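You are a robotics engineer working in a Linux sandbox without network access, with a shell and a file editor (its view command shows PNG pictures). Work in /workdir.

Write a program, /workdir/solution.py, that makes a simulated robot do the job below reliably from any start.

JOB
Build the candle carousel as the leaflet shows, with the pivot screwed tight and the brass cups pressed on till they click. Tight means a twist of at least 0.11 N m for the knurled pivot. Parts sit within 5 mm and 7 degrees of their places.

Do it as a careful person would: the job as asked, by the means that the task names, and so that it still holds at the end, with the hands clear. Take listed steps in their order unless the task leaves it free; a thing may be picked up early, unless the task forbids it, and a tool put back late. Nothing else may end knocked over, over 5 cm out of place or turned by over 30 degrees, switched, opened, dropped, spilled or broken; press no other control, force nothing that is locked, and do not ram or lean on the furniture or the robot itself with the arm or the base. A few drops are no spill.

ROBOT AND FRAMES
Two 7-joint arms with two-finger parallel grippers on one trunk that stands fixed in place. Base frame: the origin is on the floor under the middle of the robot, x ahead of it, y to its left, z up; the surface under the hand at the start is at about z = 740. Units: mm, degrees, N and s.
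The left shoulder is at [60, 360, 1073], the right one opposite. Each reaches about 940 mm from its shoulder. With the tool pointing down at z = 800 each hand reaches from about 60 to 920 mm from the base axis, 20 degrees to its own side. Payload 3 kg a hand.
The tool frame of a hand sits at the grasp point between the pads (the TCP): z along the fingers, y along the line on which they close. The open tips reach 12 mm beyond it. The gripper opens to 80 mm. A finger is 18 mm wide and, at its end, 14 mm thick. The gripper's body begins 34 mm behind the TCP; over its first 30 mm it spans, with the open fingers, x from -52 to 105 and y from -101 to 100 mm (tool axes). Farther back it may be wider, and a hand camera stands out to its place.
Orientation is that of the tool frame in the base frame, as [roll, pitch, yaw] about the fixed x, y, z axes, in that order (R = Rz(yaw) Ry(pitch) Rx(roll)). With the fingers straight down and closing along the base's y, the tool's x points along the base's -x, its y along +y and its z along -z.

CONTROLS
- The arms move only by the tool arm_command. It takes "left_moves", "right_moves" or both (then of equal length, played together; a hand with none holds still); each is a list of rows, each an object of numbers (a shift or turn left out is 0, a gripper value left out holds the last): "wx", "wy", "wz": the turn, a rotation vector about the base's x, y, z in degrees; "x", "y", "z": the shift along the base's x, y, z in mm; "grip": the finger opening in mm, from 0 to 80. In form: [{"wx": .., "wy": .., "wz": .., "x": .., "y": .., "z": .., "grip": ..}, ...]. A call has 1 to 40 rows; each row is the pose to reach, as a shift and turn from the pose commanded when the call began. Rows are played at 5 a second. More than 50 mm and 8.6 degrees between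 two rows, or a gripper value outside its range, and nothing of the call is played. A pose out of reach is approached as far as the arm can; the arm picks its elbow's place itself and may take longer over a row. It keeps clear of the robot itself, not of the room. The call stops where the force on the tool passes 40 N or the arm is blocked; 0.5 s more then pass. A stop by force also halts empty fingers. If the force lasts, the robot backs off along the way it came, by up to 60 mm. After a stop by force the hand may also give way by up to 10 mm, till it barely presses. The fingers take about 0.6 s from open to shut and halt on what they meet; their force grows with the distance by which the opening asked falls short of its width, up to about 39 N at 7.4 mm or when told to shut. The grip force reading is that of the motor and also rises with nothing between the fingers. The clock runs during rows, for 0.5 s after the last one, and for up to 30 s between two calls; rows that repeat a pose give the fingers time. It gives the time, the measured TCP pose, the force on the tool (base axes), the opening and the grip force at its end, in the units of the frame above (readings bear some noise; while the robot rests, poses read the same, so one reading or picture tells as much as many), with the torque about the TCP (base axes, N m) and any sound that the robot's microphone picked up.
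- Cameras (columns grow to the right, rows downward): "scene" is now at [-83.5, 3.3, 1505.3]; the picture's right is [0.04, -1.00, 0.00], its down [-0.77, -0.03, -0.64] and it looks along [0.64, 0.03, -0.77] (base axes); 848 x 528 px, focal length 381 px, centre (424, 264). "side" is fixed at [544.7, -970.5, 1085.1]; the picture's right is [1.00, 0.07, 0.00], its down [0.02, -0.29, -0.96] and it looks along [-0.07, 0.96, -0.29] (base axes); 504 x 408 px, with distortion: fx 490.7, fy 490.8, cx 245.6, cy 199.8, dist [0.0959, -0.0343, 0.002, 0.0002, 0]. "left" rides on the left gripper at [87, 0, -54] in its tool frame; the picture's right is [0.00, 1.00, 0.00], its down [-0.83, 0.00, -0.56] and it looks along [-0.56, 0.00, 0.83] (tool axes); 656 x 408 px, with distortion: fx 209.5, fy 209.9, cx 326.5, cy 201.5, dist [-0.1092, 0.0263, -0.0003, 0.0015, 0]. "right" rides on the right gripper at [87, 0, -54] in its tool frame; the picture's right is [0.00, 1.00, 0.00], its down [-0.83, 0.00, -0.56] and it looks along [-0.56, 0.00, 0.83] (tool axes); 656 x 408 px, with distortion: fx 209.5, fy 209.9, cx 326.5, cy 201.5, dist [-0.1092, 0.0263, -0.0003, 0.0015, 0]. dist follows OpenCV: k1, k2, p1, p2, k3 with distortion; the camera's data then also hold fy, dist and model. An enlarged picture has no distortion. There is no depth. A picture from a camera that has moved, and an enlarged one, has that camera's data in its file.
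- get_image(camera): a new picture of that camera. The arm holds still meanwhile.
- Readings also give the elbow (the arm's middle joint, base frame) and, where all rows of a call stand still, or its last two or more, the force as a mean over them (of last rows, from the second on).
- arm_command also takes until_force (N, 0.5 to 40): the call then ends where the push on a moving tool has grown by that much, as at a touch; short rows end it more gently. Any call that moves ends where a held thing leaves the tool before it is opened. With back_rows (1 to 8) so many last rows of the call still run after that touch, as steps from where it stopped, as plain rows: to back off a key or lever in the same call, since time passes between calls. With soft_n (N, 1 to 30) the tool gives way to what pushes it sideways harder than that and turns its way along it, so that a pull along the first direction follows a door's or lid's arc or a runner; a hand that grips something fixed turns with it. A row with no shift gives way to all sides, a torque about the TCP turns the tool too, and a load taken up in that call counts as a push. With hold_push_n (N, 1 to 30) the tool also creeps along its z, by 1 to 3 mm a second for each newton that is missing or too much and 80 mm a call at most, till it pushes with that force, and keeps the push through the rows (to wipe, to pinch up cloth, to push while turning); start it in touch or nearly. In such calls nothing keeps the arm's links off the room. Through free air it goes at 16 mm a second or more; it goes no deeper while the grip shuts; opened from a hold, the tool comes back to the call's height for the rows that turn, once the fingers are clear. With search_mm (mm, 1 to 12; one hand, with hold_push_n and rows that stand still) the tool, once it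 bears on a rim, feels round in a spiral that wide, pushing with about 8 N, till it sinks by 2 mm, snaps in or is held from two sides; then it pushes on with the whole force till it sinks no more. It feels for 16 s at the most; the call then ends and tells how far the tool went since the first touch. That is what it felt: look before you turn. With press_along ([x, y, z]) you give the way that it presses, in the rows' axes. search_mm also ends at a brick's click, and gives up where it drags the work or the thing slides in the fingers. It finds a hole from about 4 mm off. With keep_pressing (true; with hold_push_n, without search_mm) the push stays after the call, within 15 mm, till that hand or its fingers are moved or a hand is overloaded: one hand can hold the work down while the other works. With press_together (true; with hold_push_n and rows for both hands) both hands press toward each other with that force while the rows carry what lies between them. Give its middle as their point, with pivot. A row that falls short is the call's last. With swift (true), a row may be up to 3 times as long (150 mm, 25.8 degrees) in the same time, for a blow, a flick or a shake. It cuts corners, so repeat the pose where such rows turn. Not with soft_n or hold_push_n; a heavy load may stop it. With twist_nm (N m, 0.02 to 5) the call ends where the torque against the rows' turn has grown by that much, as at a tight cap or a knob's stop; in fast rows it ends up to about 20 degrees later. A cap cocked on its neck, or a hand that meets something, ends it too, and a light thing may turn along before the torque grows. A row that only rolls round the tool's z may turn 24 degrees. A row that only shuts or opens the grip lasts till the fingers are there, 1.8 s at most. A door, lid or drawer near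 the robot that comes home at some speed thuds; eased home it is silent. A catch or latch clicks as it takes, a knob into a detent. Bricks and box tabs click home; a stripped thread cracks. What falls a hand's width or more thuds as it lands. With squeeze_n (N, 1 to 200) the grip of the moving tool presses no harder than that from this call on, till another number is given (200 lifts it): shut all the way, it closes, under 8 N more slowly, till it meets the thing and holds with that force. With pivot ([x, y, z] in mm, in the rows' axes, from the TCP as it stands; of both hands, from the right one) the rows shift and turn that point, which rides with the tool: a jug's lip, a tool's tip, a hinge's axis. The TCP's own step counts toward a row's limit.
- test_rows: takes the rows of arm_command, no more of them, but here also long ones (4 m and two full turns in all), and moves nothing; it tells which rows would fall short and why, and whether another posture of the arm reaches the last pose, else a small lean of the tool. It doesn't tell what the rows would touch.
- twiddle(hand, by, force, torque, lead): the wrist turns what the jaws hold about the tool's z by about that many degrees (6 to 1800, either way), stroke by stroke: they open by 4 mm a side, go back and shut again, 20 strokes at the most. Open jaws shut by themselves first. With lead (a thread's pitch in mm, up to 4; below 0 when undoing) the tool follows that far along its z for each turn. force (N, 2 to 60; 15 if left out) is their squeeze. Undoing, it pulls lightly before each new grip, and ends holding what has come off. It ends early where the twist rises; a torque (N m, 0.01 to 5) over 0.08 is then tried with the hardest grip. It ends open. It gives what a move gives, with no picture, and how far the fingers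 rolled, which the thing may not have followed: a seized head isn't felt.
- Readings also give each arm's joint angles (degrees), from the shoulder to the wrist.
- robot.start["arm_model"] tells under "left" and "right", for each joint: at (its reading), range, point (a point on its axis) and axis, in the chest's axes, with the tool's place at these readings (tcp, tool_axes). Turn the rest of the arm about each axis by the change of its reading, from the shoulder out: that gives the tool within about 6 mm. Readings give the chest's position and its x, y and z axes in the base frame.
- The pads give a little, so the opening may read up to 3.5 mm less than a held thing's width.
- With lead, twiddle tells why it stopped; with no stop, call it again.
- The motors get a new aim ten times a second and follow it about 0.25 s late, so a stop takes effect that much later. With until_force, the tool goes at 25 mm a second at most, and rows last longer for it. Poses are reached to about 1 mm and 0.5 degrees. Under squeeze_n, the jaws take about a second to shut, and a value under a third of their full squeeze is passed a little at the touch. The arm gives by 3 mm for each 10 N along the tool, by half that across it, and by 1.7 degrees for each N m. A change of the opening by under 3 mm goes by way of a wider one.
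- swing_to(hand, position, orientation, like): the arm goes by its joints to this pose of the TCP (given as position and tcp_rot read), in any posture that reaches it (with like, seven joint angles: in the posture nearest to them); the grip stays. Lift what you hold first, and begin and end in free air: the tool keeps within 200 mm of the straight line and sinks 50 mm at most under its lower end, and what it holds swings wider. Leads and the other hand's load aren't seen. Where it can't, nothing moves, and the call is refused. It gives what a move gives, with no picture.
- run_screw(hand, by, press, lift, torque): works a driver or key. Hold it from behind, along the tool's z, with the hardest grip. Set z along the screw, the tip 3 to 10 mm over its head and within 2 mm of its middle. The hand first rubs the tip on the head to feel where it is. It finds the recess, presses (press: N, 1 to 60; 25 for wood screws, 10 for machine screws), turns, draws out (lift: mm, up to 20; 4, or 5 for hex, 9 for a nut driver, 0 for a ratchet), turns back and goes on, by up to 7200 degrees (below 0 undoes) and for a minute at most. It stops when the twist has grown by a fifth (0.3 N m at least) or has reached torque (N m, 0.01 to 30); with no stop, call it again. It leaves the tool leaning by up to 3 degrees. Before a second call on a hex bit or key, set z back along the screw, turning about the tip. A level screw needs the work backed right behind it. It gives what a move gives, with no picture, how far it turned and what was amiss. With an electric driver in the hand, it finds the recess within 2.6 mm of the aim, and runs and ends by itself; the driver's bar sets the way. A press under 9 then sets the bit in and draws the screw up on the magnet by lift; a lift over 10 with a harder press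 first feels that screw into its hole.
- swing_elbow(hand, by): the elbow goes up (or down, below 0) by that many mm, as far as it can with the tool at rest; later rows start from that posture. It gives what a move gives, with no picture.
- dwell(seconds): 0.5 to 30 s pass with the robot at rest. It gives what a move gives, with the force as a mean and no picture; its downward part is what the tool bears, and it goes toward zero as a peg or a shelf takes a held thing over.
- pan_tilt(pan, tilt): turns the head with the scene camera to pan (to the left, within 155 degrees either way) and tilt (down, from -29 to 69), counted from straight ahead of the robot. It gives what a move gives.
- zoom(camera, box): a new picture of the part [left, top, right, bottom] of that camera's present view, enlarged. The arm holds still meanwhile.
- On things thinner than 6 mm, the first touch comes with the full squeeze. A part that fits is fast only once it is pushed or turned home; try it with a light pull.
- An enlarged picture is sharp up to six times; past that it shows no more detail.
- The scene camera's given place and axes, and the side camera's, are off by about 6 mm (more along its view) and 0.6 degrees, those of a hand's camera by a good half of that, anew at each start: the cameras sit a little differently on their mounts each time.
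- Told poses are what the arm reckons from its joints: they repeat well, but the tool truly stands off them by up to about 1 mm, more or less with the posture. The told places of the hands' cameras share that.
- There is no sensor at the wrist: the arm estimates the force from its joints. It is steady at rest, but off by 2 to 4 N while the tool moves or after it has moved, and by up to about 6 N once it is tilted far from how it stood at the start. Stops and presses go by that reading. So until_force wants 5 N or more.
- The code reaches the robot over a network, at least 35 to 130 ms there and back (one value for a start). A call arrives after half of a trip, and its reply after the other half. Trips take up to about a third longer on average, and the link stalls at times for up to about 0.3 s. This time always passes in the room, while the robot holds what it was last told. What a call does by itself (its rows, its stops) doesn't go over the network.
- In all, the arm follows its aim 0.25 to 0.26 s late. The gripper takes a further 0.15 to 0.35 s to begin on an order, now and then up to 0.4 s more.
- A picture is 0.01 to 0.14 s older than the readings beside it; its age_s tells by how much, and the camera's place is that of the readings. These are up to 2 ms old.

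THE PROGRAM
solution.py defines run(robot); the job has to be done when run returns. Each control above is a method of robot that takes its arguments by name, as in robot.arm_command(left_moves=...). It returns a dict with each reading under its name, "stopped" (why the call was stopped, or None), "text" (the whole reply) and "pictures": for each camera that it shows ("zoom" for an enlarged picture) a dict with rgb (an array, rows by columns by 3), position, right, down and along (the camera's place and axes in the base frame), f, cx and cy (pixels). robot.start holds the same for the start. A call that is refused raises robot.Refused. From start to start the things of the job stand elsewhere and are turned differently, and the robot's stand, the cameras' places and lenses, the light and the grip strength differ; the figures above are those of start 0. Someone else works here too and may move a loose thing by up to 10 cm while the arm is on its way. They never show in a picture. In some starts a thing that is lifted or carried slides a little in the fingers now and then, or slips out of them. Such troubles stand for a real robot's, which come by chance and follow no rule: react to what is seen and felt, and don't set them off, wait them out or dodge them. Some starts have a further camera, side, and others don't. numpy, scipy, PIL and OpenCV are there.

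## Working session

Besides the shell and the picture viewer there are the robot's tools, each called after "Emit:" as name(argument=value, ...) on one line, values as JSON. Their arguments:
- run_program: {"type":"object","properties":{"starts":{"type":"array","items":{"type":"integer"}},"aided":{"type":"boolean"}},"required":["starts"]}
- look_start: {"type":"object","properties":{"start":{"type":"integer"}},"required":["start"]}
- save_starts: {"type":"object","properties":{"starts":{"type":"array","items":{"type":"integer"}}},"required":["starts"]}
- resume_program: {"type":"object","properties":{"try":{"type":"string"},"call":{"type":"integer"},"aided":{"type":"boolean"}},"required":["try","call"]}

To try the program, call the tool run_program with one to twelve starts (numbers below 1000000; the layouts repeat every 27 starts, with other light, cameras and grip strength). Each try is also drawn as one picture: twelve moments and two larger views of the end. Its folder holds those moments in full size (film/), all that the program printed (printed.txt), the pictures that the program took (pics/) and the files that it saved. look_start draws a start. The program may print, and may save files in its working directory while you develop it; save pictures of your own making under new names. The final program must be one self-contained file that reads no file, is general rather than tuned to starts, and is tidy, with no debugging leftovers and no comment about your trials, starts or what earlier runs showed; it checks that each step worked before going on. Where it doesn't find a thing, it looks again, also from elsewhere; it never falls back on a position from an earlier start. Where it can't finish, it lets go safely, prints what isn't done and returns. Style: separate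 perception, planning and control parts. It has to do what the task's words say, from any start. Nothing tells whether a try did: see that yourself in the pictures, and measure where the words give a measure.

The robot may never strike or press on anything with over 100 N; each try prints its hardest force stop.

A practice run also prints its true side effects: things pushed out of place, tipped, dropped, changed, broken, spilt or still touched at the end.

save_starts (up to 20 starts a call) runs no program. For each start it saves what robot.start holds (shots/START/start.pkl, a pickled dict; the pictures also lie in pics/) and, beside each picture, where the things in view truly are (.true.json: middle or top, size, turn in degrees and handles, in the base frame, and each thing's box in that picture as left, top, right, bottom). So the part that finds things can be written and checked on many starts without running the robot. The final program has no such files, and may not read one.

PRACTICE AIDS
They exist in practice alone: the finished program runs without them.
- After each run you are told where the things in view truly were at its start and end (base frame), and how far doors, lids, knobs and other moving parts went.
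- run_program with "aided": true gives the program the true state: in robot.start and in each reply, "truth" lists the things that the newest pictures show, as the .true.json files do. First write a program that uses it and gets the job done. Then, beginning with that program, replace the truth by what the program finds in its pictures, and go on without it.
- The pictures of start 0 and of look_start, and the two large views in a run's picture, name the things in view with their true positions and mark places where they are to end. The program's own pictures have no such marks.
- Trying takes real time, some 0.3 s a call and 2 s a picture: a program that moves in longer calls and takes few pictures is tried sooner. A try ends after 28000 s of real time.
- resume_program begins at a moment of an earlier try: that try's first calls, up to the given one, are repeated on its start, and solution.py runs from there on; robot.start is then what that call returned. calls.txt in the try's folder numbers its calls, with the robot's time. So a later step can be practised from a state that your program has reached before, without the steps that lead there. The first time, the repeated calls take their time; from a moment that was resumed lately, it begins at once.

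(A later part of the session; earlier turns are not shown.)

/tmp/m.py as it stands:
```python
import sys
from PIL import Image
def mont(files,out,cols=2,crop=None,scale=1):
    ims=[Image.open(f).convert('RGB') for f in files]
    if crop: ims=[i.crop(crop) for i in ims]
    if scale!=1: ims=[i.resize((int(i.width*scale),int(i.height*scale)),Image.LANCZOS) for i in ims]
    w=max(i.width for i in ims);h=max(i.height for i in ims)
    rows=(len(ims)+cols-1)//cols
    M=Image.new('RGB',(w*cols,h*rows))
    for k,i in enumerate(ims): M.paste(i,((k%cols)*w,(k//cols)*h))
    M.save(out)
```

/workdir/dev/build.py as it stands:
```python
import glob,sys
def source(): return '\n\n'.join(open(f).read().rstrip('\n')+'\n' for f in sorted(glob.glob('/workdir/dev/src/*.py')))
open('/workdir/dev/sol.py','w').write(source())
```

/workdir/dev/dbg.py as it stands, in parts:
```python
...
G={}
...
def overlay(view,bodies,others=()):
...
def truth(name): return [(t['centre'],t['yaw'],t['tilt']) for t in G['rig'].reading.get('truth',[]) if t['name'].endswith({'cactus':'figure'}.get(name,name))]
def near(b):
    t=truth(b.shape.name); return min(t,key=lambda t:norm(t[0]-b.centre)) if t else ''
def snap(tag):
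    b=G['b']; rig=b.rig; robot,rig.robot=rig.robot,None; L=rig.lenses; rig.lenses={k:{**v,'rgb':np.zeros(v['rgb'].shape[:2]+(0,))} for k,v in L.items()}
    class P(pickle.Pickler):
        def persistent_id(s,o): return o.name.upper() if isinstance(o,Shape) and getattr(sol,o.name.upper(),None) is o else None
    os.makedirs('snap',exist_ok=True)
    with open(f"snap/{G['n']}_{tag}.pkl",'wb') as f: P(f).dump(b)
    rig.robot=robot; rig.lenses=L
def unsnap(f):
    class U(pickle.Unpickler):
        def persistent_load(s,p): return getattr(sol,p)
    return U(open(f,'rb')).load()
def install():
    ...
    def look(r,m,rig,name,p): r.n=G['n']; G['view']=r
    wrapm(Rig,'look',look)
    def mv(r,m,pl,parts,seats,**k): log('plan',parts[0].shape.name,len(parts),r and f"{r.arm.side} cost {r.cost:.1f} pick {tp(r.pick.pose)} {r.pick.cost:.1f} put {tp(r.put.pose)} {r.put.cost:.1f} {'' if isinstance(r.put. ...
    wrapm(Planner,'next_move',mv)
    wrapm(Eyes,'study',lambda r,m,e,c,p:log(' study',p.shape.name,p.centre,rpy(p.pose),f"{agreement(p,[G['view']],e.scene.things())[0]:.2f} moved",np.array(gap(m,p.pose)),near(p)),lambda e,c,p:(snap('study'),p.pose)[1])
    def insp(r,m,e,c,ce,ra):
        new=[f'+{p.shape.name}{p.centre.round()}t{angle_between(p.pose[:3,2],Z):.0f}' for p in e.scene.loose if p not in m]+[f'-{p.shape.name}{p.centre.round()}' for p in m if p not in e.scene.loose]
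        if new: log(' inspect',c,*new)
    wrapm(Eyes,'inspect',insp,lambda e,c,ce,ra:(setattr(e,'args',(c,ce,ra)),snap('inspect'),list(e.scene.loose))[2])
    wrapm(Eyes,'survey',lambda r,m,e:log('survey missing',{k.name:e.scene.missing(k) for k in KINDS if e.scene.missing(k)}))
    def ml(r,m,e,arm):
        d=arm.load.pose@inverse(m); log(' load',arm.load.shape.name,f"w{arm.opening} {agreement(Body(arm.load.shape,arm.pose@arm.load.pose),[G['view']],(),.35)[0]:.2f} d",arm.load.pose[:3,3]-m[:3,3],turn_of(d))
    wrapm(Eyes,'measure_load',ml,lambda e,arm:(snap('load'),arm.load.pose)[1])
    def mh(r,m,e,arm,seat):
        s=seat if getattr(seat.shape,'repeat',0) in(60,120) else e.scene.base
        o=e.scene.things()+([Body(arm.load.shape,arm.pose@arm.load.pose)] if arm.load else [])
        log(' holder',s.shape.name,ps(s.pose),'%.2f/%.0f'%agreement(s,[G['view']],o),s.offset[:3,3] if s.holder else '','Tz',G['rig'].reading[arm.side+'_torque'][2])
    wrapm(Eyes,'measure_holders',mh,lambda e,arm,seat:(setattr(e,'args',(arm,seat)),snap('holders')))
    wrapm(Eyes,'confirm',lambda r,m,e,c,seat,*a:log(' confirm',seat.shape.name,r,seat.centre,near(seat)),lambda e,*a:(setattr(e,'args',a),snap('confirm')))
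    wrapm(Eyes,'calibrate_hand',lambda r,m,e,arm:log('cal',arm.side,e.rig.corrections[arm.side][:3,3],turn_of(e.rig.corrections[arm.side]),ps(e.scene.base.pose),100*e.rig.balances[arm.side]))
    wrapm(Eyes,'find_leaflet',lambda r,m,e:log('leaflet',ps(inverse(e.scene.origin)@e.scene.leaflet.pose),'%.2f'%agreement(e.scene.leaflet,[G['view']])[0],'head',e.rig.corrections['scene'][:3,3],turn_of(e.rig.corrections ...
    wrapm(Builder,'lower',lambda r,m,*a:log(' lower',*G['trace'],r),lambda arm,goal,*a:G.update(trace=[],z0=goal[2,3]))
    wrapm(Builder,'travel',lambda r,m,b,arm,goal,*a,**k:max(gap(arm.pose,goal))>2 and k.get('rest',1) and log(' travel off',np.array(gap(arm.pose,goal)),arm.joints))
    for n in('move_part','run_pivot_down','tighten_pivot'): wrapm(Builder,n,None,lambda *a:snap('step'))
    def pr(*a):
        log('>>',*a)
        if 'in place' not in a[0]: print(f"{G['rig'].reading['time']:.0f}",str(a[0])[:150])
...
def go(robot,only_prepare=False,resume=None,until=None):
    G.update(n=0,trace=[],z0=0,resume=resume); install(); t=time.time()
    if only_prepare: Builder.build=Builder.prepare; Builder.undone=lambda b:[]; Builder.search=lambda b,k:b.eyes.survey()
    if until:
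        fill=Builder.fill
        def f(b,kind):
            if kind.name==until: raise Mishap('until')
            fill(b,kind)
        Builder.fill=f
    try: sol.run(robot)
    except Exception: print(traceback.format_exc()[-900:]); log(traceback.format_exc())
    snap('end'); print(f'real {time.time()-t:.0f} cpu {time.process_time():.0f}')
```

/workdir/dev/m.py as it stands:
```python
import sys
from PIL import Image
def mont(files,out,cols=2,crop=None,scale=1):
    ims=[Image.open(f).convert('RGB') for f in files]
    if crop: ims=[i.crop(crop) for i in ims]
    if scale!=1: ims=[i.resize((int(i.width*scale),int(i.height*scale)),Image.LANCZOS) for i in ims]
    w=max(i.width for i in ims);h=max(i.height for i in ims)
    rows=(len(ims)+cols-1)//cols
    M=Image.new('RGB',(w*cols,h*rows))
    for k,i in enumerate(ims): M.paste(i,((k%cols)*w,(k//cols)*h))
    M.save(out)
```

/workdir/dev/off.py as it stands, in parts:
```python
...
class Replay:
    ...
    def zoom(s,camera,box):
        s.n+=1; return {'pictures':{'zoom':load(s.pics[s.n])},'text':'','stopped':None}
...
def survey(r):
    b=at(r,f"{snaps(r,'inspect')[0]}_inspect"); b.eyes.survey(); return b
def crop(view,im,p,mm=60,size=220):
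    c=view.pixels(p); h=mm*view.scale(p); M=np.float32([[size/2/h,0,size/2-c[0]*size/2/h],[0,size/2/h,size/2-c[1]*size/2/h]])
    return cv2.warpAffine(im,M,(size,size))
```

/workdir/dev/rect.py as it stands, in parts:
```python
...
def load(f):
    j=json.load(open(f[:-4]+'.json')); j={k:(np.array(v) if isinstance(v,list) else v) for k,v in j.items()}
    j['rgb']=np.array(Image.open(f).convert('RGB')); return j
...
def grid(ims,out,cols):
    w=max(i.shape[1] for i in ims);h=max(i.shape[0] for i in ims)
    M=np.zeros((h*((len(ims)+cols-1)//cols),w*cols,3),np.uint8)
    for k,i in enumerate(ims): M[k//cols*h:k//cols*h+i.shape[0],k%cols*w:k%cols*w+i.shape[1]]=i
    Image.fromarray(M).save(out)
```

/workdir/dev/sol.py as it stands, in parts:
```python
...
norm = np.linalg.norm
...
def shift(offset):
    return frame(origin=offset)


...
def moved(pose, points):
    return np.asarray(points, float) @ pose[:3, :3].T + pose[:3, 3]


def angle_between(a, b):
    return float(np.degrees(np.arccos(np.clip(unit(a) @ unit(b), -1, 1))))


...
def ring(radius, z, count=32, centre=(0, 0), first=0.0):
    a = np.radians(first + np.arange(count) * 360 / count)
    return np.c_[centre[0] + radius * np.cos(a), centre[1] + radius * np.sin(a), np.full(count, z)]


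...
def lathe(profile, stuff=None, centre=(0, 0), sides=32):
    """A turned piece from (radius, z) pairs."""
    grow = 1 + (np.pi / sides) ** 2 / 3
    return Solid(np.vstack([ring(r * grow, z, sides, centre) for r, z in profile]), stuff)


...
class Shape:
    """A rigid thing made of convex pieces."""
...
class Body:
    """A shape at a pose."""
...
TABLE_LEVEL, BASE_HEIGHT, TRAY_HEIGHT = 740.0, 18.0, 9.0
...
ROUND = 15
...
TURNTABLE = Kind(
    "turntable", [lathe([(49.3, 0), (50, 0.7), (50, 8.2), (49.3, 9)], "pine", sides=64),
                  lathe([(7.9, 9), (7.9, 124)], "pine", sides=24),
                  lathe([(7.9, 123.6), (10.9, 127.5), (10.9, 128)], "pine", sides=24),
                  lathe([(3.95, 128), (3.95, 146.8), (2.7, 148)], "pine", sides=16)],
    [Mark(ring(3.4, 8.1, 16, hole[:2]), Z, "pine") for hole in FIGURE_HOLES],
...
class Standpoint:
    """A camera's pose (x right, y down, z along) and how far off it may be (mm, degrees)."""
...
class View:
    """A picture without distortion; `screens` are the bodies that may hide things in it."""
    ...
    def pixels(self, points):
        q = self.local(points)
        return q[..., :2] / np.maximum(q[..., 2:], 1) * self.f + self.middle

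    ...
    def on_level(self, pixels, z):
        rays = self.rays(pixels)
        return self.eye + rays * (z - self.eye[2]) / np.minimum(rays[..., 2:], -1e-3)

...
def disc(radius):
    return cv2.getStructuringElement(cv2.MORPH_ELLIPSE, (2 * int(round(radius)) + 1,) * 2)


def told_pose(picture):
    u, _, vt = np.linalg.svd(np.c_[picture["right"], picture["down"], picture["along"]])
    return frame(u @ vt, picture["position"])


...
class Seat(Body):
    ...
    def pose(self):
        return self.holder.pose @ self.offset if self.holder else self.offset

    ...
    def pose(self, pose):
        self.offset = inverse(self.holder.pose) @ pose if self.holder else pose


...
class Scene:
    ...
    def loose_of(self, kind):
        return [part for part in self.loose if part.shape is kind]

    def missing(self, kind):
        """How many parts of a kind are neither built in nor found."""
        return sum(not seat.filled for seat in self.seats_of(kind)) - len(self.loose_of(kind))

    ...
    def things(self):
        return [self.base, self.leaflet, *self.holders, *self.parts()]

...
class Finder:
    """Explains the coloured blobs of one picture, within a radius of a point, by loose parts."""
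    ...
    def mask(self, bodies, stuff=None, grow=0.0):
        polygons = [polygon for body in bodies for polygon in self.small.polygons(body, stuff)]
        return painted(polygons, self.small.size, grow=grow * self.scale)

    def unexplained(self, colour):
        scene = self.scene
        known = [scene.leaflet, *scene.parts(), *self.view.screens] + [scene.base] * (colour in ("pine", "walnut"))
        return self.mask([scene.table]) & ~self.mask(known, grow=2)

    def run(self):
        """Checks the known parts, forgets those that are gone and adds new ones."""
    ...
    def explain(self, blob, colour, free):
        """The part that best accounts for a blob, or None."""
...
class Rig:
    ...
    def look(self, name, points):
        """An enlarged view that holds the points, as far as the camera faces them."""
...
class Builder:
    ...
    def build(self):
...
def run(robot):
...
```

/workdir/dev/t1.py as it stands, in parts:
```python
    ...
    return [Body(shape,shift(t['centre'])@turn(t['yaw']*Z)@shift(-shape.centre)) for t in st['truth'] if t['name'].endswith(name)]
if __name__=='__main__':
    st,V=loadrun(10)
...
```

View /workdir/v/a.png

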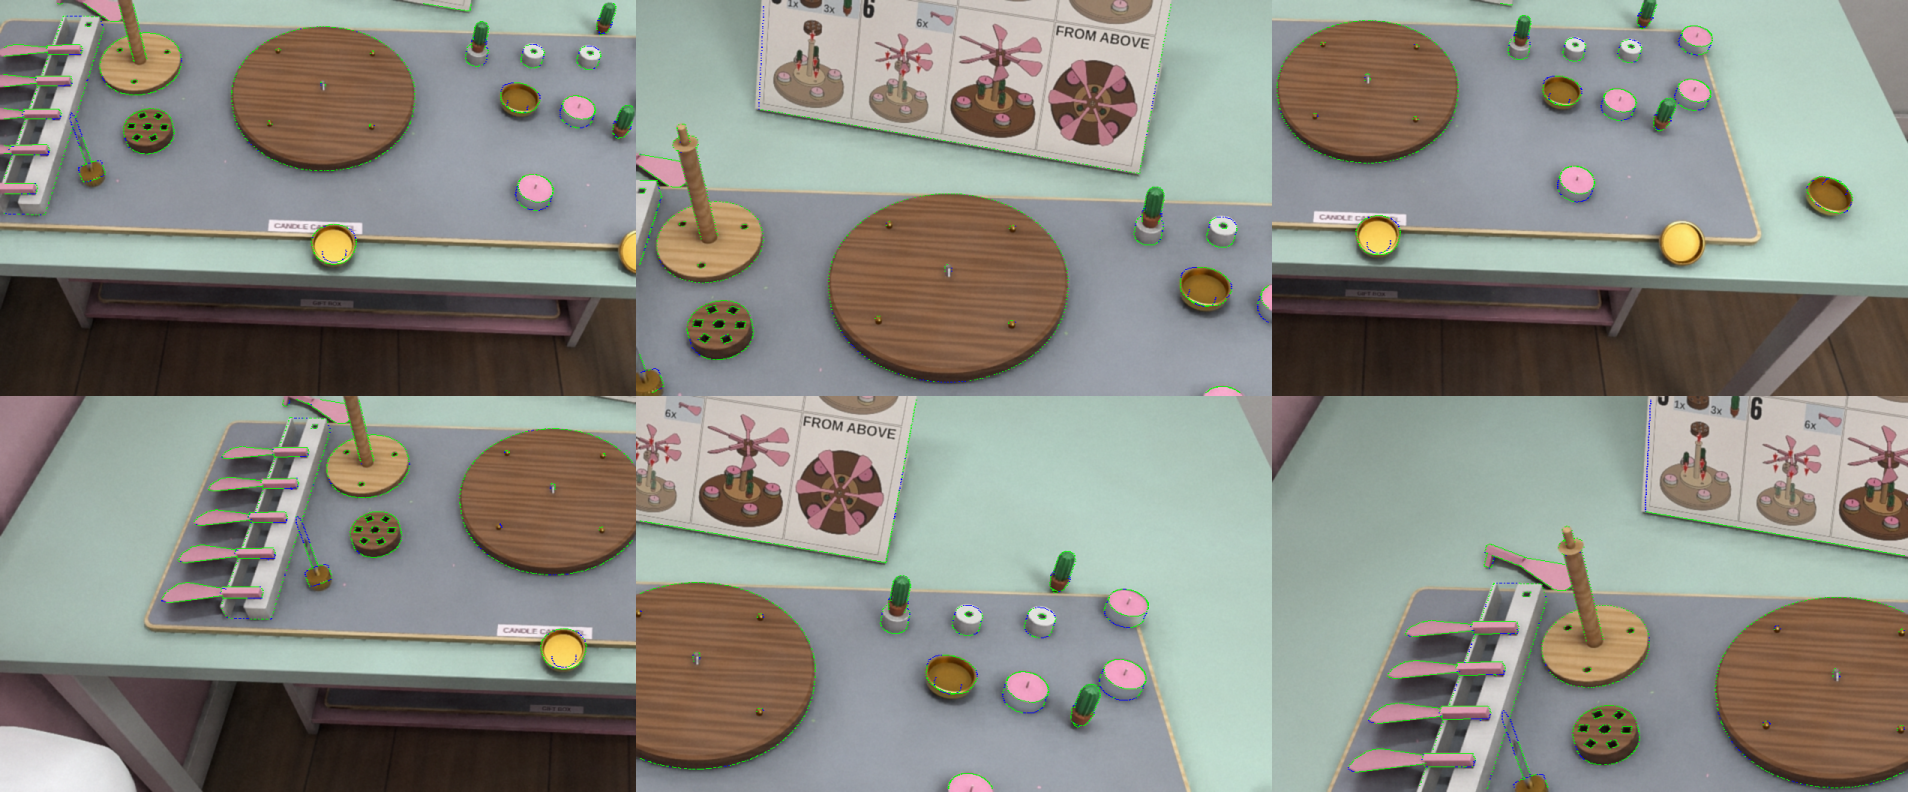

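```bash
cd /workdir/dev; cat > ed.py <<'E'
import subprocess
def sub(name,*pairs):
    import glob
    p=glob.glob(f'/workdir/dev/src/{name}*.py')[0] if len(name)==1 else '/workdir/dev/'+name
    s=open(p).read()
    for a,b in zip(pairs[::2],pairs[1::2]):
        if isinstance(a,tuple):
            i=s.index(a[0]); j=s.index(a[1],i+1) if a[1] else len(s); s=s[:i]+b+s[j:]
        else:
            assert s.count(a)==1,(s.count(a),a)
            s=s.replace(a,b)
    open(p,'w').write(s); subprocess.run(['python','/workdir/dev/build.py'])
E
python - <<'E'
from ed import sub
sub('d',("        region = self.mask([Body(Shape(","    def explain"),'''        for colour, blob in self.blobs():
            part = self.explain(blob, colour)
            if part:
                scene.loose.append(part)

    def blobs(self):
        """Yields the colour and the mask of each blob that the scene doesn't explain by then, the largest first."""
        region = self.mask([Body(Shape("region", [lathe([(self.radius, 0), (self.radius, 25)])]), shift(self.centre))])
        for colour, (thickness, area) in self.BLOBS.items():
            untried = np.ones_like(region)
            for _ in range(16):
                blobs = np.uint8((self.likes[colour] > 0.5) & self.unexplained(colour) & untried)
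                blobs = cv2.morphologyEx(blobs, cv2.MORPH_CLOSE, disc(1))
                count, labels = cv2.connectedComponents(cv2.morphologyEx(blobs, cv2.MORPH_OPEN, disc(thickness * self.scale)))
                sizes = np.bincount(labels[region], minlength=count)[1:]
                if count < 2 or sizes.max() < area * self.scale ** 2:
                    break
                blob, known = labels == sizes.argmax() + 1, set(self.scene.loose)
                yield colour, blob
                if known.issuperset(self.scene.loose):
                    untried &= ~blob

    def place_of(self, blob):
        return self.small.on_level(np.argwhere(blob).mean(0)[::-1], self.centre[2] + 15)

''',"def explain(self, blob, colour, free):","def explain(self, blob, colour):",
"        best, most = None, 0\n","        best, most, free = None, 0, self.unexplained(colour)\n",
"""        middle = np.argwhere(blob).mean(0)[::-1]
        spot = small.on_level(middle, self.centre[2] + 10)
""","""        spot = self.place_of(blob)
        middle = small.pixels(spot)
""",
"for rank, (roll, pitch) in enumerate(kind.rests):","for roll, pitch, likely in kind.rests:",
"@ body.pose), rank))","@ body.pose), likely))",
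"return [(body, 1 - 0.03 * rank) for score, body, rank in found if score > least]","return [(body, likely) for score, body, likely in found if score > least]")
sub('b',"(roll, pitch) in which it may lie, the likelier ones first","(roll, pitch) in which it may lie, and how likely that is",
"rests=[(0, 0), (17, 0), (35, 0), (180, 0), (78, 0)]","rests=[(0, 0, 1), (17, 0, 0.95), (35, 0, 0.9), (180, 0, 0.7), (78, 0, 0.6)]",
"rests=[(0, 0), (90, 0), (101, 0), (62, 0), (20, 0)]","rests=[(0, 0, 1), (90, 0, 0.8), (101, 0, 0.8), (62, 0, 0.7), (20, 0, 0.7)]",
"rests=[(0, 0), (14, 0), (28, 0), (90, 0)]","rests=[(0, 0, 1), (14, 0, 0.95), (28, 0, 0.9), (90, 0, 0.7)]",
"rests=[(0, 0), (108, 0)]","rests=[(0, 0, 1), (108, 0, 0.8)]",
"rests=[(0, 0), (92, 0), (15, 0), (72, 0), (108, 0), (50, 0)], repeat=ROUND,\n    width","rests=[(0, 0, 1), (92, 0, 0.95), (15, 0, 0.8), (72, 0, 0.8), (108, 0, 0.8), (50, 0, 0.75)],\n    repeat=ROUND,\n    width",
"rests=[(0, 0), (14, 0), (30, 0), (90, 0)]","rests=[(0, 0, 1), (14, 0, 0.95), (30, 0, 0.9), (90, 0, 0.7)]",
"rests=[(-31, 9), (0, 4), (-55, 0), (-88, -9), (150, 2), (95, -9)], repeat=360,","rests=[(-31, 9, 1), (0, 4, 0.95), (-55, 0, 0.95), (-88, -9, 0.95), (150, 2, 0.9), (95, -9, 0.9)],\n    repeat=360,")
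sub('h',("    def survey(self):","    def study"),'''    def survey(self):
        """Takes stock with the scene camera: a close look at each known part and at each blob on the table."""
        scene = self.scene
        for part in list(scene.loose):
            self.inspect("scene", part.centre, 20)
        view = self.rig.look("scene", moved(scene.origin, list(itertools.product((-260, 300), (-650, 650), (-27, 60)))))
        finder = Finder(scene, view, scene.origin[:3, 3] - BASE_HEIGHT * Z, 700)
        for colour, blob in finder.blobs():
            self.inspect("scene", finder.place_of(blob), 60, 150 if colour == TURNTABLE.colour else 70)

    def inspect(self, camera, centre, radius, height=70):
        """Brings the loose parts within a radius of a point up to date."""
        centre = np.r_[centre[:2], self.scene.origin[2, 3] - BASE_HEIGHT]
        known = [part.points for part in self.scene.loose if norm((part.centre - centre)[:2]) < radius]
        view = self.rig.look(camera, np.vstack([centre + ring(radius + 50, 0), centre + ring(radius, height), *known]))
        Finder(self.scene, view, centre, radius).run()

''')
E
```

```text
(no output)
```

Emit:
run_program(starts=[0,5,11,20], aided=true)

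```text
start 0: the program ran to its end; ended at 28 s after 22 calls; force stops 0; side effects: none; picture: runs/015_start0/film.png
truly, at the start (base frame, mm): carousel turntable middle [629.0, 271.0, 823.0], turned 89.0 degrees; wooden cactus figure middle [718.0, -319.0, 766.0], turned 122.0 degrees; wooden cactus figure middle [537.0, -305.0, 775.0], turned -7.0 degrees; wooden cactus figure middle [658.0, -150.0, 783.0], turned 128.0 degrees; round pink tealight middle [450.0, -197.0, 757.0], turned -55.0 degrees; round pink tealight middle [680.0, -377.0, 757.0], turned 76.0 degrees; round pink tealight middle [568.0, -262.0, 757.0], turned -89.0 degrees; round pink tealight middle [587.0, -354.0, 757.0], turned -26.0 degrees; vane hub middle [518.0, 240.0, 757.0], turned -90.0 degrees; pink vane middle [418.0, 392.0, 771.0], turned 90.0 degrees; pink vane middle [470.0, 392.0, 771.0], turned 90.0 degrees; pink vane middle [522.0, 392.0, 771.0], turned 90.0 degrees; pink vane middle [574.0, 392.0, 771.0], turned 90.0 degrees; pink vane middle [626.0, 392.0, 771.0], turned 90.0 degrees; pink vane middle [739.0, 360.0, 747.0], turned -109.0 degrees; knurled pivot middle [454.0, 291.0, 788.0], turned 131.0 degrees
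truly, at the end (base frame, mm): carousel turntable middle [629.0, 271.0, 823.0], turned 89.0 degrees; wooden cactus figure middle [718.0, -319.0, 766.0], turned 122.0 degrees; wooden cactus figure middle [537.0, -305.0, 775.0], turned -7.0 degrees; wooden cactus figure middle [658.0, -150.0, 783.0], turned 128.0 degrees; round pink tealight middle [450.0, -197.0, 757.0], turned -55.0 degrees; round pink tealight middle [680.0, -377.0, 757.0], turned 76.0 degrees; round pink tealight middle [568.0, -262.0, 757.0], turned -89.0 degrees; round pink tealight middle [587.0, -354.0, 757.0], turned -26.0 degrees; vane hub middle [518.0, 240.0, 757.0], turned -90.0 degrees; pink vane middle [418.0, 392.0, 771.0], turned 90.0 degrees; pink vane middle [470.0, 392.0, 771.0], turned 90.0 degrees; pink vane middle [522.0, 392.0, 771.0], turned 90.0 degrees; pink vane middle [574.0, 392.0, 771.0], turned 90.0 degrees; pink vane middle [626.0, 392.0, 771.0], turned 90.0 degrees; pink vane middle [739.0, 360.0, 747.0], turned -109.0 degrees; knurled pivot middle [454.0, 291.0, 788.0], turned 131.0 degrees
~~~~~~~~~~^^
  File "/workdir/dev/sol.py", line 1608, in prepare
    self.search(KINDS)
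    ~~~~~~~~~~~^^^^^^^
  File "/workdir/dev/dbg.py", line 97, in <lambda>
    if only_prepare: Builder.build=Builder.prepare; Builder.undone=lambda b:[]; Builder.search=lambda b,k:b.eyes.survey()
                                                                                                          ~~~~~~~~~~~~~^^
  File "/workdir/dev/dbg.py", line 29, in g
    r=f(*a,**k)
  File "/workdir/dev/sol.py", line 1452, in survey
    self.inspect("scene", finder.place_of(blob), 60, 150 if colour == TURNTABLE.colour else 70)
    ~~~~~~~~~~~~^^^^^^^^^^^^^^^^^^^^^^^^^^^^^^^^^^^^^^^^^^^^^^^^^^^^^^^^^^^^^^^^^^^^^^^^^^^^^^^
  File "/workdir/dev/dbg.py", line 28, in g
    m=before(*a,**k) if before else None
      ~~~~~~^^^^^^^^
TypeError: install.<locals>.<lambda>() takes 4 positional arguments but 5 were given

real 36 cpu 4

start 5: the program ran to its end; ended at 29 s after 22 calls; force stops 0; side effects: none; picture: runs/015_start5/film.png
truly, at the start (base frame, mm): carousel turntable middle [683.0, 240.0, 823.0], turned -90.0 degrees; wooden cactus figure middle [744.0, -250.0, 758.0], turned 59.0 degrees; wooden cactus figure middle [581.0, -248.0, 775.0], turned -9.0 degrees; wooden cactus figure middle [774.0, -229.0, 766.0], turned 62.0 degrees; round pink tealight middle [698.0, -377.0, 757.0], turned 5.0 degrees; round pink tealight middle [647.0, -227.0, 757.0], turned 77.0 degrees; round pink tealight middle [767.0, -334.0, 754.0], turned 164.0 degrees; round pink tealight middle [613.0, -331.0, 757.0], turned -36.0 degrees; vane hub middle [564.0, 255.0, 757.0], turned 17.0 degrees; pink vane middle [432.0, 242.0, 751.0], turned 42.0 degrees; pink vane middle [441.0, 436.0, 756.0], turned 87.0 degrees; pink vane middle [590.0, 488.0, 751.0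], turned 82.0 degrees; pink vane middle [819.0, 396.0, 746.0], turned 177.0 degrees; pink vane middle [692.0, 419.0, 762.0], turned -142.0 degrees; pink vane middle [802.0, 327.0, 751.0], turned 173.0 degrees; knurled pivot middle [445.0, 52.0, 788.0], turned -94.0 degrees
truly, at the end (base frame, mm): carousel turntable middle [683.0, 240.0, 823.0], turned -90.0 degrees; wooden cactus figure middle [744.0, -250.0, 758.0], turned 59.0 degrees; wooden cactus figure middle [581.0, -248.0, 775.0], turned -9.0 degrees; wooden cactus figure middle [774.0, -229.0, 766.0], turned 62.0 degrees; round pink tealight middle [698.0, -377.0, 757.0], turned 5.0 degrees; round pink tealight middle [647.0, -227.0, 757.0], turned 77.0 degrees; round pink tealight middle [767.0, -334.0, 754.0], turned 164.0 degrees; round pink tealight middle [613.0, -331.0, 757.0], turned -36.0 degrees; vane hub middle [564.0, 255.0, 757.0], turned 17.0 degrees; pink vane middle [432.0, 242.0, 751.0], turned 42.0 degrees; pink vane middle [441.0, 436.0, 756.0], turned 87.0 degrees; pink vane middle [590.0, 488.0, 751.0], turned 82.0 degrees; pink vane middle [819.0, 396.0, 746.0], turned 177.0 degrees; pink vane middle [692.0, 419.0, 762.0], turned -142.0 degrees; pink vane middle [802.0, 327.0, 751.0], turned 173.0 degrees; knurled pivot middle [445.0, 52.0, 788.0], turned -94.0 degrees
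~~~~~~~~~~^^
  File "/workdir/dev/sol.py", line 1608, in prepare
    self.search(KINDS)
    ~~~~~~~~~~~^^^^^^^
  File "/workdir/dev/dbg.py", line 97, in <lambda>
    if only_prepare: Builder.build=Builder.prepare; Builder.undone=lambda b:[]; Builder.search=lambda b,k:b.eyes.survey()
                                                                                                          ~~~~~~~~~~~~~^^
  File "/workdir/dev/dbg.py", line 29, in g
    r=f(*a,**k)
  File "/workdir/dev/sol.py", line 1452, in survey
    self.inspect("scene", finder.place_of(blob), 60, 150 if colour == TURNTABLE.colour else 70)
    ~~~~~~~~~~~~^^^^^^^^^^^^^^^^^^^^^^^^^^^^^^^^^^^^^^^^^^^^^^^^^^^^^^^^^^^^^^^^^^^^^^^^^^^^^^^
  File "/workdir/dev/dbg.py", line 28, in g
    m=before(*a,**k) if before else None
      ~~~~~~^^^^^^^^
TypeError: install.<locals>.<lambda>() takes 4 positional arguments but 5 were given

real 37 cpu 4

start 11: the program ran to its end; ended at 27 s after 22 calls; force stops 0; side effects: none; picture: runs/015_start11/film.png
truly, at the start (base frame, mm): carousel turntable middle [633.0, 140.0, 823.0], turned -90.0 degrees; wooden cactus figure middle [478.0, -511.0, 766.0], turned 100.0 degrees; wooden cactus figure middle [448.0, -334.0, 775.0], turned -24.0 degrees; wooden cactus figure middle [617.0, -294.0, 775.0], turned -20.0 degrees; round pink tealight middle [506.0, -313.0, 757.0], turned -177.0 degrees; round pink tealight middle [671.0, -443.0, 757.0], turned 45.0 degrees; round pink tealight middle [389.0, -429.0, 757.0], turned -168.0 degrees; round pink tealight middle [741.0, -344.0, 748.0], turned -6.0 degrees; vane hub middle [518.0, 140.0, 757.0], turned -90.0 degrees; pink vane middle [360.0, 244.0, 748.0], turned 74.0 degrees; pink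 vane middle [470.0, 292.0, 771.0], turned 90.0 degrees; pink vane middle [522.0, 292.0, 771.0], turned 90.0 degrees; pink vane middle [574.0, 292.0, 771.0], turned 90.0 degrees; pink vane middle [746.0, 331.0, 746.0], turned -87.0 degrees; pink vane middle [678.0, 292.0, 771.0], turned 90.0 degrees; knurled pivot middle [588.0, 430.0, 748.0], turned 155.0 degrees
truly, at the end (base frame, mm): carousel turntable middle [633.0, 140.0, 823.0], turned -90.0 degrees; wooden cactus figure middle [478.0, -511.0, 766.0], turned 100.0 degrees; wooden cactus figure middle [448.0, -334.0, 775.0], turned -24.0 degrees; wooden cactus figure middle [617.0, -294.0, 775.0], turned -20.0 degrees; round pink tealight middle [506.0, -313.0, 757.0], turned -177.0 degrees; round pink tealight middle [671.0, -443.0, 757.0], turned 45.0 degrees; round pink tealight middle [389.0, -429.0, 757.0], turned -168.0 degrees; round pink tealight middle [741.0, -344.0, 748.0], turned -6.0 degrees; vane hub middle [518.0, 140.0, 757.0], turned -90.0 degrees; pink vane middle [360.0, 244.0, 748.0], turned 74.0 degrees; pink vane middle [470.0, 292.0, 771.0], turned 90.0 degrees; pink vane middle [522.0, 292.0, 771.0], turned 90.0 degrees; pink vane middle [574.0, 292.0, 771.0], turned 90.0 degrees; pink vane middle [746.0, 331.0, 746.0], turned -87.0 degrees; pink vane middle [678.0, 292.0, 771.0], turned 90.0 degrees; knurled pivot middle [588.0, 430.0, 748.0], turned 155.0 degrees
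~~~~~~~~~~^^
  File "/workdir/dev/sol.py", line 1608, in prepare
    self.search(KINDS)
    ~~~~~~~~~~~^^^^^^^
  File "/workdir/dev/dbg.py", line 97, in <lambda>
    if only_prepare: Builder.build=Builder.prepare; Builder.undone=lambda b:[]; Builder.search=lambda b,k:b.eyes.survey()
                                                                                                          ~~~~~~~~~~~~~^^
  File "/workdir/dev/dbg.py", line 29, in g
    r=f(*a,**k)
  File "/workdir/dev/sol.py", line 1452, in survey
    self.inspect("scene", finder.place_of(blob), 60, 150 if colour == TURNTABLE.colour else 70)
    ~~~~~~~~~~~~^^^^^^^^^^^^^^^^^^^^^^^^^^^^^^^^^^^^^^^^^^^^^^^^^^^^^^^^^^^^^^^^^^^^^^^^^^^^^^^
  File "/workdir/dev/dbg.py", line 28, in g
    m=before(*a,**k) if before else None
      ~~~~~~^^^^^^^^
TypeError: install.<locals>.<lambda>() takes 4 positional arguments but 5 were given

real 37 cpu 4

start 20: the program ran to its end; ended at 30 s after 22 calls; force stops 0; side effects: none; picture: runs/015_start20/film.png
truly, at the start (base frame, mm): carousel turntable middle [695.0, 217.0, 823.0], turned 1.0 degrees; wooden cactus figure middle [575.0, -299.0, 775.0], turned -48.0 degrees; wooden cactus figure middle [632.0, -494.0, 766.0], turned 47.0 degrees; wooden cactus figure middle [561.0, -244.0, 775.0], turned -141.0 degrees; round pink tealight middle [469.0, -290.0, 752.0], turned 177.0 degrees; round pink tealight middle [711.0, -496.0, 748.0], turned -88.0 degrees; round pink tealight middle [532.0, -453.0, 753.0], turned -40.0 degrees; round pink tealight middle [816.0, -354.0, 754.0], turned -151.0 degrees; vane hub middle [594.0, 193.0, 757.0], turned 180.0 degrees; pink vane middle [518.0, 342.0, 771.0], turned 90.0 degrees; pink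 vane middle [570.0, 342.0, 771.0], turned 90.0 degrees; pink vane middle [622.0, 342.0, 771.0], turned 90.0 degrees; pink vane middle [762.0, 415.0, 751.0], turned 128.0 degrees; pink vane middle [493.0, 193.0, 752.0], turned 122.0 degrees; pink vane middle [883.0, 346.0, 746.0], turned -21.0 degrees; knurled pivot middle [856.0, 240.0, 769.0], turned 91.0 degrees
truly, at the end (base frame, mm): carousel turntable middle [695.0, 217.0, 823.0], turned 1.0 degrees; wooden cactus figure middle [575.0, -299.0, 775.0], turned -48.0 degrees; wooden cactus figure middle [632.0, -494.0, 766.0], turned 47.0 degrees; wooden cactus figure middle [561.0, -244.0, 775.0], turned -141.0 degrees; round pink tealight middle [469.0, -290.0, 752.0], turned 177.0 degrees; round pink tealight middle [711.0, -496.0, 748.0], turned -88.0 degrees; round pink tealight middle [532.0, -453.0, 753.0], turned -40.0 degrees; round pink tealight middle [816.0, -354.0, 754.0], turned -151.0 degrees; vane hub middle [594.0, 193.0, 757.0], turned 180.0 degrees; pink vane middle [518.0, 342.0, 771.0], turned 90.0 degrees; pink vane middle [570.0, 342.0, 771.0], turned 90.0 degrees; pink vane middle [622.0, 342.0, 771.0], turned 90.0 degrees; pink vane middle [762.0, 415.0, 751.0], turned 128.0 degrees; pink vane middle [493.0, 193.0, 752.0], turned 122.0 degrees; pink vane middle [883.0, 346.0, 746.0], turned -21.0 degrees; knurled pivot middle [856.0, 240.0, 769.0], turned 91.0 degrees
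~~~~~~~~~~^^
  File "/workdir/dev/sol.py", line 1608, in prepare
    self.search(KINDS)
    ~~~~~~~~~~~^^^^^^^
  File "/workdir/dev/dbg.py", line 97, in <lambda>
    if only_prepare: Builder.build=Builder.prepare; Builder.undone=lambda b:[]; Builder.search=lambda b,k:b.eyes.survey()
                                                                                                          ~~~~~~~~~~~~~^^
  File "/workdir/dev/dbg.py", line 29, in g
    r=f(*a,**k)
  File "/workdir/dev/sol.py", line 1452, in survey
    self.inspect("scene", finder.place_of(blob), 60, 150 if colour == TURNTABLE.colour else 70)
    ~~~~~~~~~~~~^^^^^^^^^^^^^^^^^^^^^^^^^^^^^^^^^^^^^^^^^^^^^^^^^^^^^^^^^^^^^^^^^^^^^^^^^^^^^^^
  File "/workdir/dev/dbg.py", line 28, in g
    m=before(*a,**k) if before else None
      ~~~~~~^^^^^^^^
TypeError: install.<locals>.<lambda>() takes 4 positional arguments but 5 were given

real 36 cpu 4
```

```bash
cd /workdir/dev; grep -h -E "cal|leaflet" ../runs/015_*/log.txt | cut -c1-130; python - <<'E'
from ed import sub
sub('dbg.py',"def insp(r,m,e,c,ce,ra):","def insp(r,m,e,c,*a):","lambda e,c,ce,ra:(setattr(e,'args',(c,ce,ra))","lambda e,*a:(setattr(e,'args',a)",
"Builder.search=lambda b,k:b.eyes.survey()","Builder.search=mosaic",
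"print(traceback.format_exc()[-900:])","print(traceback.format_exc()[-200:])",
"def go(",'''def mosaic(b,k):
    """one sharp picture of the whole table from the scene camera, for offline tests"""
    rig=b.rig; L=rig.lenses['scene']; v=View(L,Standpoint(told_pose(L))); snap('mosaic')
    px=v.pixels(moved(b.scene.origin,list(itertools.product((-270,300),(-600,600),(-27,80))))); lo=np.clip(px.min(0),0,v.size); hi=np.clip(px.max(0),0,v.size)
    big=cv2.resize(L['rgb'],None,fx=6,fy=6,interpolation=cv2.INTER_CUBIC); K=lambda p,s=1:np.array([[p['f']*s,0,p['cx']*s-.5],[0,p['f']*s,p['cy']*s-.5],[0,0,1]])
    for x in np.arange(lo[0],hi[0]-10,150):
        for y in np.arange(lo[1],hi[1]-5,92):
            x,y=min(x,v.size[0]-154),min(y,v.size[1]-96)
            p=rig.robot.zoom(camera='scene',box=[x,y,x+154,y+96])['pictures']['zoom']
            H=K(L,6)@told_pose(L)[:3,:3].T@told_pose(p)[:3,:3]@np.linalg.inv(K(p))
            cv2.warpPerspective(p['rgb'],H,big.shape[1::-1],big,cv2.INTER_CUBIC,cv2.BORDER_TRANSPARENT)
    cv2.imwrite('mosaic.png',big); pickle.dump(rig.robot.start.get('truth'),open('truth.pkl','wb'))
def go(''')
E
```

```text
12s #11 c1 cal left [-0.2 -1.2  3.9] [0.1 0.2 0. ] [583.6  39.8 767.2] t0.0 y0.3 [ 99.6 100.  103.4]
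21s #17 c1 cal right [-2.4  5.4  2.1] [ 0.  -0.4  0.2] [582.2  41.6 767.7] t0.0 y0.4 [ 99.2 100.  102.5]
26s #21 c3 leaflet [216.8  15.3 -27. ] t0.0 y-12.0 0.57 head [ 1.4 -1.1  6.1] [ 0.9 -0.4 -0.3]
26s #22 c4 Traceback (most recent call last):
TypeError: install.<locals>.<lambda>() takes 4 positional arguments but 5 were given
12s #11 c1 cal left [ 1.5  4.8 -1.6] [-0.3 -0.   0.2] [582.6 -59.4 767.8] t0.0 y0.1 [ 96.2 100.  103.9]
21s #17 c1 cal right [ 1.  -0.  -2.1] [0.3 0.1 0.1] [582.7 -60.2 767.2] t0.0 y-0.1 [102.9 100.  100.6]
25s #21 c3 leaflet [202.7  48.7 -27. ] t0.0 y-11.4 0.60 head [-2.   1.   8.2] [0.2 0.3 0.2]
25s #22 c4 Traceback (most recent call last):
TypeError: install.<locals>.<lambda>() takes 4 positional arguments but 5 were given
12s #11 c1 cal left [-0.7  1.5 -1.5] [-0.1  0.   0.1] [683.8 -10.  767.7] t0.0 y0.5 [101.6 100.  103.3]
22s #17 c2 cal right [ 0.  -1.6 -2.8] [-0.  -0.1 -0. ] [683.5  -9.6 767.1] t0.0 y0.1 [ 99.2 100.  100.4]
27s #21 c4 leaflet [193.7  75.4 -27. ] t0.0 y1.3 0.57 head [-0.2  6.5 -2.5] [ 0.5 -0.2 -0.4]
27s #22 c4 Traceback (most recent call last):
TypeError: install.<locals>.<lambda>() takes 4 positional arguments but 5 were given
12s #11 c1 cal left [-0.5 -0.4 -2. ] [ 0.1  0.1 -0.1] [633.9  39.7 767.6] t0.0 y-0.2 [102.9 100.  100.7]
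22s #17 c1 cal right [ 4.5 -1.1  3.9] [0.1 0.2 0.3] [632.1  39.9 766.9] t0.0 y0.3 [ 99.2 100.  100.8]
27s #21 c4 leaflet [174.   41.4 -27. ] t0.0 y-1.3 0.60 head [  2.8  12.6 -13. ] [-0.1  0.1 -0.3]
27s #22 c4 Traceback (most recent call last):
TypeError: install.<locals>.<lambda>() takes 4 positional arguments but 5 were given
```

Emit:
run_program(starts=[5], aided=true)

```text
start 5: the program ran to its end; ended at 30 s after 33 calls; force stops 0; side effects: none; picture: runs/016_start5/film.png
truly, at the start (base frame, mm): carousel turntable middle [683.0, 240.0, 823.0], turned -90.0 degrees; wooden cactus figure middle [744.0, -250.0, 758.0], turned 59.0 degrees; wooden cactus figure middle [581.0, -248.0, 775.0], turned -9.0 degrees; wooden cactus figure middle [774.0, -229.0, 766.0], turned 62.0 degrees; round pink tealight middle [698.0, -377.0, 757.0], turned 5.0 degrees; round pink tealight middle [647.0, -227.0, 757.0], turned 77.0 degrees; round pink tealight middle [767.0, -334.0, 754.0], turned 164.0 degrees; round pink tealight middle [613.0, -331.0, 757.0], turned -36.0 degrees; vane hub middle [564.0, 255.0, 757.0], turned 17.0 degrees; pink vane middle [432.0, 242.0, 751.0], turned 42.0 degrees; pink vane middle [441.0, 436.0, 756.0], turned 87.0 degrees; pink vane middle [590.0, 488.0, 751.0], turned 82.0 degrees; pink vane middle [819.0, 396.0, 746.0], turned 177.0 degrees; pink vane middle [692.0, 419.0, 762.0], turned -142.0 degrees; pink vane middle [802.0, 327.0, 751.0], turned 173.0 degrees; knurled pivot middle [445.0, 52.0, 788.0], turned -94.0 degrees
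truly, at the end (base frame, mm): carousel turntable middle [683.0, 240.0, 823.0], turned -90.0 degrees; wooden cactus figure middle [744.0, -250.0, 758.0], turned 59.0 degrees; wooden cactus figure middle [581.0, -248.0, 775.0], turned -9.0 degrees; wooden cactus figure middle [774.0, -229.0, 766.0], turned 62.0 degrees; round pink tealight middle [698.0, -377.0, 757.0], turned 5.0 degrees; round pink tealight middle [647.0, -227.0, 757.0], turned 77.0 degrees; round pink tealight middle [767.0, -334.0, 754.0], turned 164.0 degrees; round pink tealight middle [613.0, -331.0, 757.0], turned -36.0 degrees; vane hub middle [564.0, 255.0, 757.0], turned 17.0 degrees; pink vane middle [432.0, 242.0, 751.0], turned 42.0 degrees; pink vane middle [441.0, 436.0, 756.0], turned 87.0 degrees; pink vane middle [590.0, 488.0, 751.0], turned 82.0 degrees; pink vane middle [819.0, 396.0, 746.0], turned 177.0 degrees; pink vane middle [692.0, 419.0, 762.0], turned -142.0 degrees; pink vane middle [802.0, 327.0, 751.0], turned 173.0 degrees; knurled pivot middle [445.0, 52.0, 788.0], turned -94.0 degrees
26 the carousel is built
real 36 cpu 7
```

```bash
cd /workdir/dev; cat >> off.py <<'E'
class Mosaic:
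    class Refused(Exception): pass
    def __init__(s,d,L): s.big,s.L=cv2.imread(d+'/mosaic.png'),L
    def zoom(s,camera,box):
        L=s.L; l,t,r,b=box; k=min(848/(r-l),528/(b-t)); w,h=round((r-l)*k),round((b-t)*k)
        big=s.big[max(0,int(t*6)-12):int(b*6)+12,max(0,int(l*6)-12):int(r*6)+12]; ox,oy=max(0,int(l*6)-12),max(0,int(t*6)-12)
        if k<5: big=cv2.GaussianBlur(big,(0,0),.6*np.sqrt((6/k)**2-1.2))
        M=np.float32([[6/k,0,6*l+3/k-.5-ox],[0,6/k,6*t+3/k-.5-oy]])
        rgb=cv2.warpAffine(big,M,(w,h),flags=cv2.WARP_INVERSE_MAP|cv2.INTER_CUBIC)
        return {'pictures':{'zoom':{**L,'rgb':rgb,'f':L['f']*k,'cx':(L['cx']-l)*k,'cy':(L['cy']-t)*k}},'text':'','stopped':None}
def mosaics(): return {int(f.split('start')[1].split('/')[0]):os.path.dirname(f) for f in sorted(glob.glob('/workdir/runs/*/mosaic.png'))}
def from_mosaic(st):
    d=mosaics()[st]; b=unsnap(glob.glob(d+'/snap/*_mosaic.pkl')[0]); b.rig.robot=Mosaic(d,b.rig.lenses['scene'])
    G['rig']=b.rig; b.rig.reading['truth']=pickle.load(open(d+'/truth.pkl','rb'))
    return b
E
cat > sv.py <<'E'
from off import *
from multiprocessing import Pool
def one(st):
    b=from_mosaic(st); t=time.time(); b.eyes.survey(); sc=b.scene; o=[f'{st}: {time.time()-t:.0f}s',{k.name:sc.missing(k) for k in KINDS if sc.missing(k)}]; ims=[]
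    def show(c,label):
        v=b.rig.look('scene',c+ring(70,0)); im=crop(v,overlay(v,sc.loose,sc.things()),c,60,240); cv2.putText(im,f'{st} {label}',(2,14),0,.5,(255,0,0)); ims.append(im)
    for p in sc.loose:
        tl=angle_between(p.pose[:3,2],Z); n=near(p)
        if p.shape is CUP:
            if tl>6: o.append(f'cup{tl:.0f}'); show(p.centre,f'cup {tl:.0f}')
        elif not n or norm(n[0]-p.centre)>7 or abs(tl-n[2])>8 and not(p.shape in(HUB,TEALIGHT) and abs(180-tl-n[2])<8):
            o.append(f"{p.shape.name}{p.centre.round()} t{tl:.0f}"+(f" d{norm(n[0]-p.centre):.0f} t{n[2]:.0f}" if n else '')); show(p.centre,f'{p.shape.name} {tl:.0f}')
    for k in KINDS:
        for c,_,_ in truth(k.name):
            if all(norm(p.centre-c)>20 for p in sc.loose_of(k)): show(np.array(c),'MISS')
    v=b.rig.look('scene',moved(sc.origin,list(itertools.product((-260,300),(-600,600),(-27,60))))); Image.fromarray(overlay(v,sc.things())).save(f'/workdir/v/s{st}.png')
    return o,ims
if __name__=='__main__':
    sts=[int(a) for a in sys.argv[1:]] or sorted(mosaics()); I=[]
    for o,ims in Pool(2).imap(one,sts): print(*o); I+=ims
    if I: grid(I[:40],'/workdir/v/a.png',min(8,len(I)))
E
python sv.py
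```

```text
5: 25s {'cup': 1, 'cactus': 1} cup167 cup12
```

```bash
cd /workdir/dev; python - <<'E'
from m import mont
mont(['/workdir/v/s5.png','/workdir/v/a.png'],'/workdir/v/b.png',2)
E
```

```text
(no output)
```

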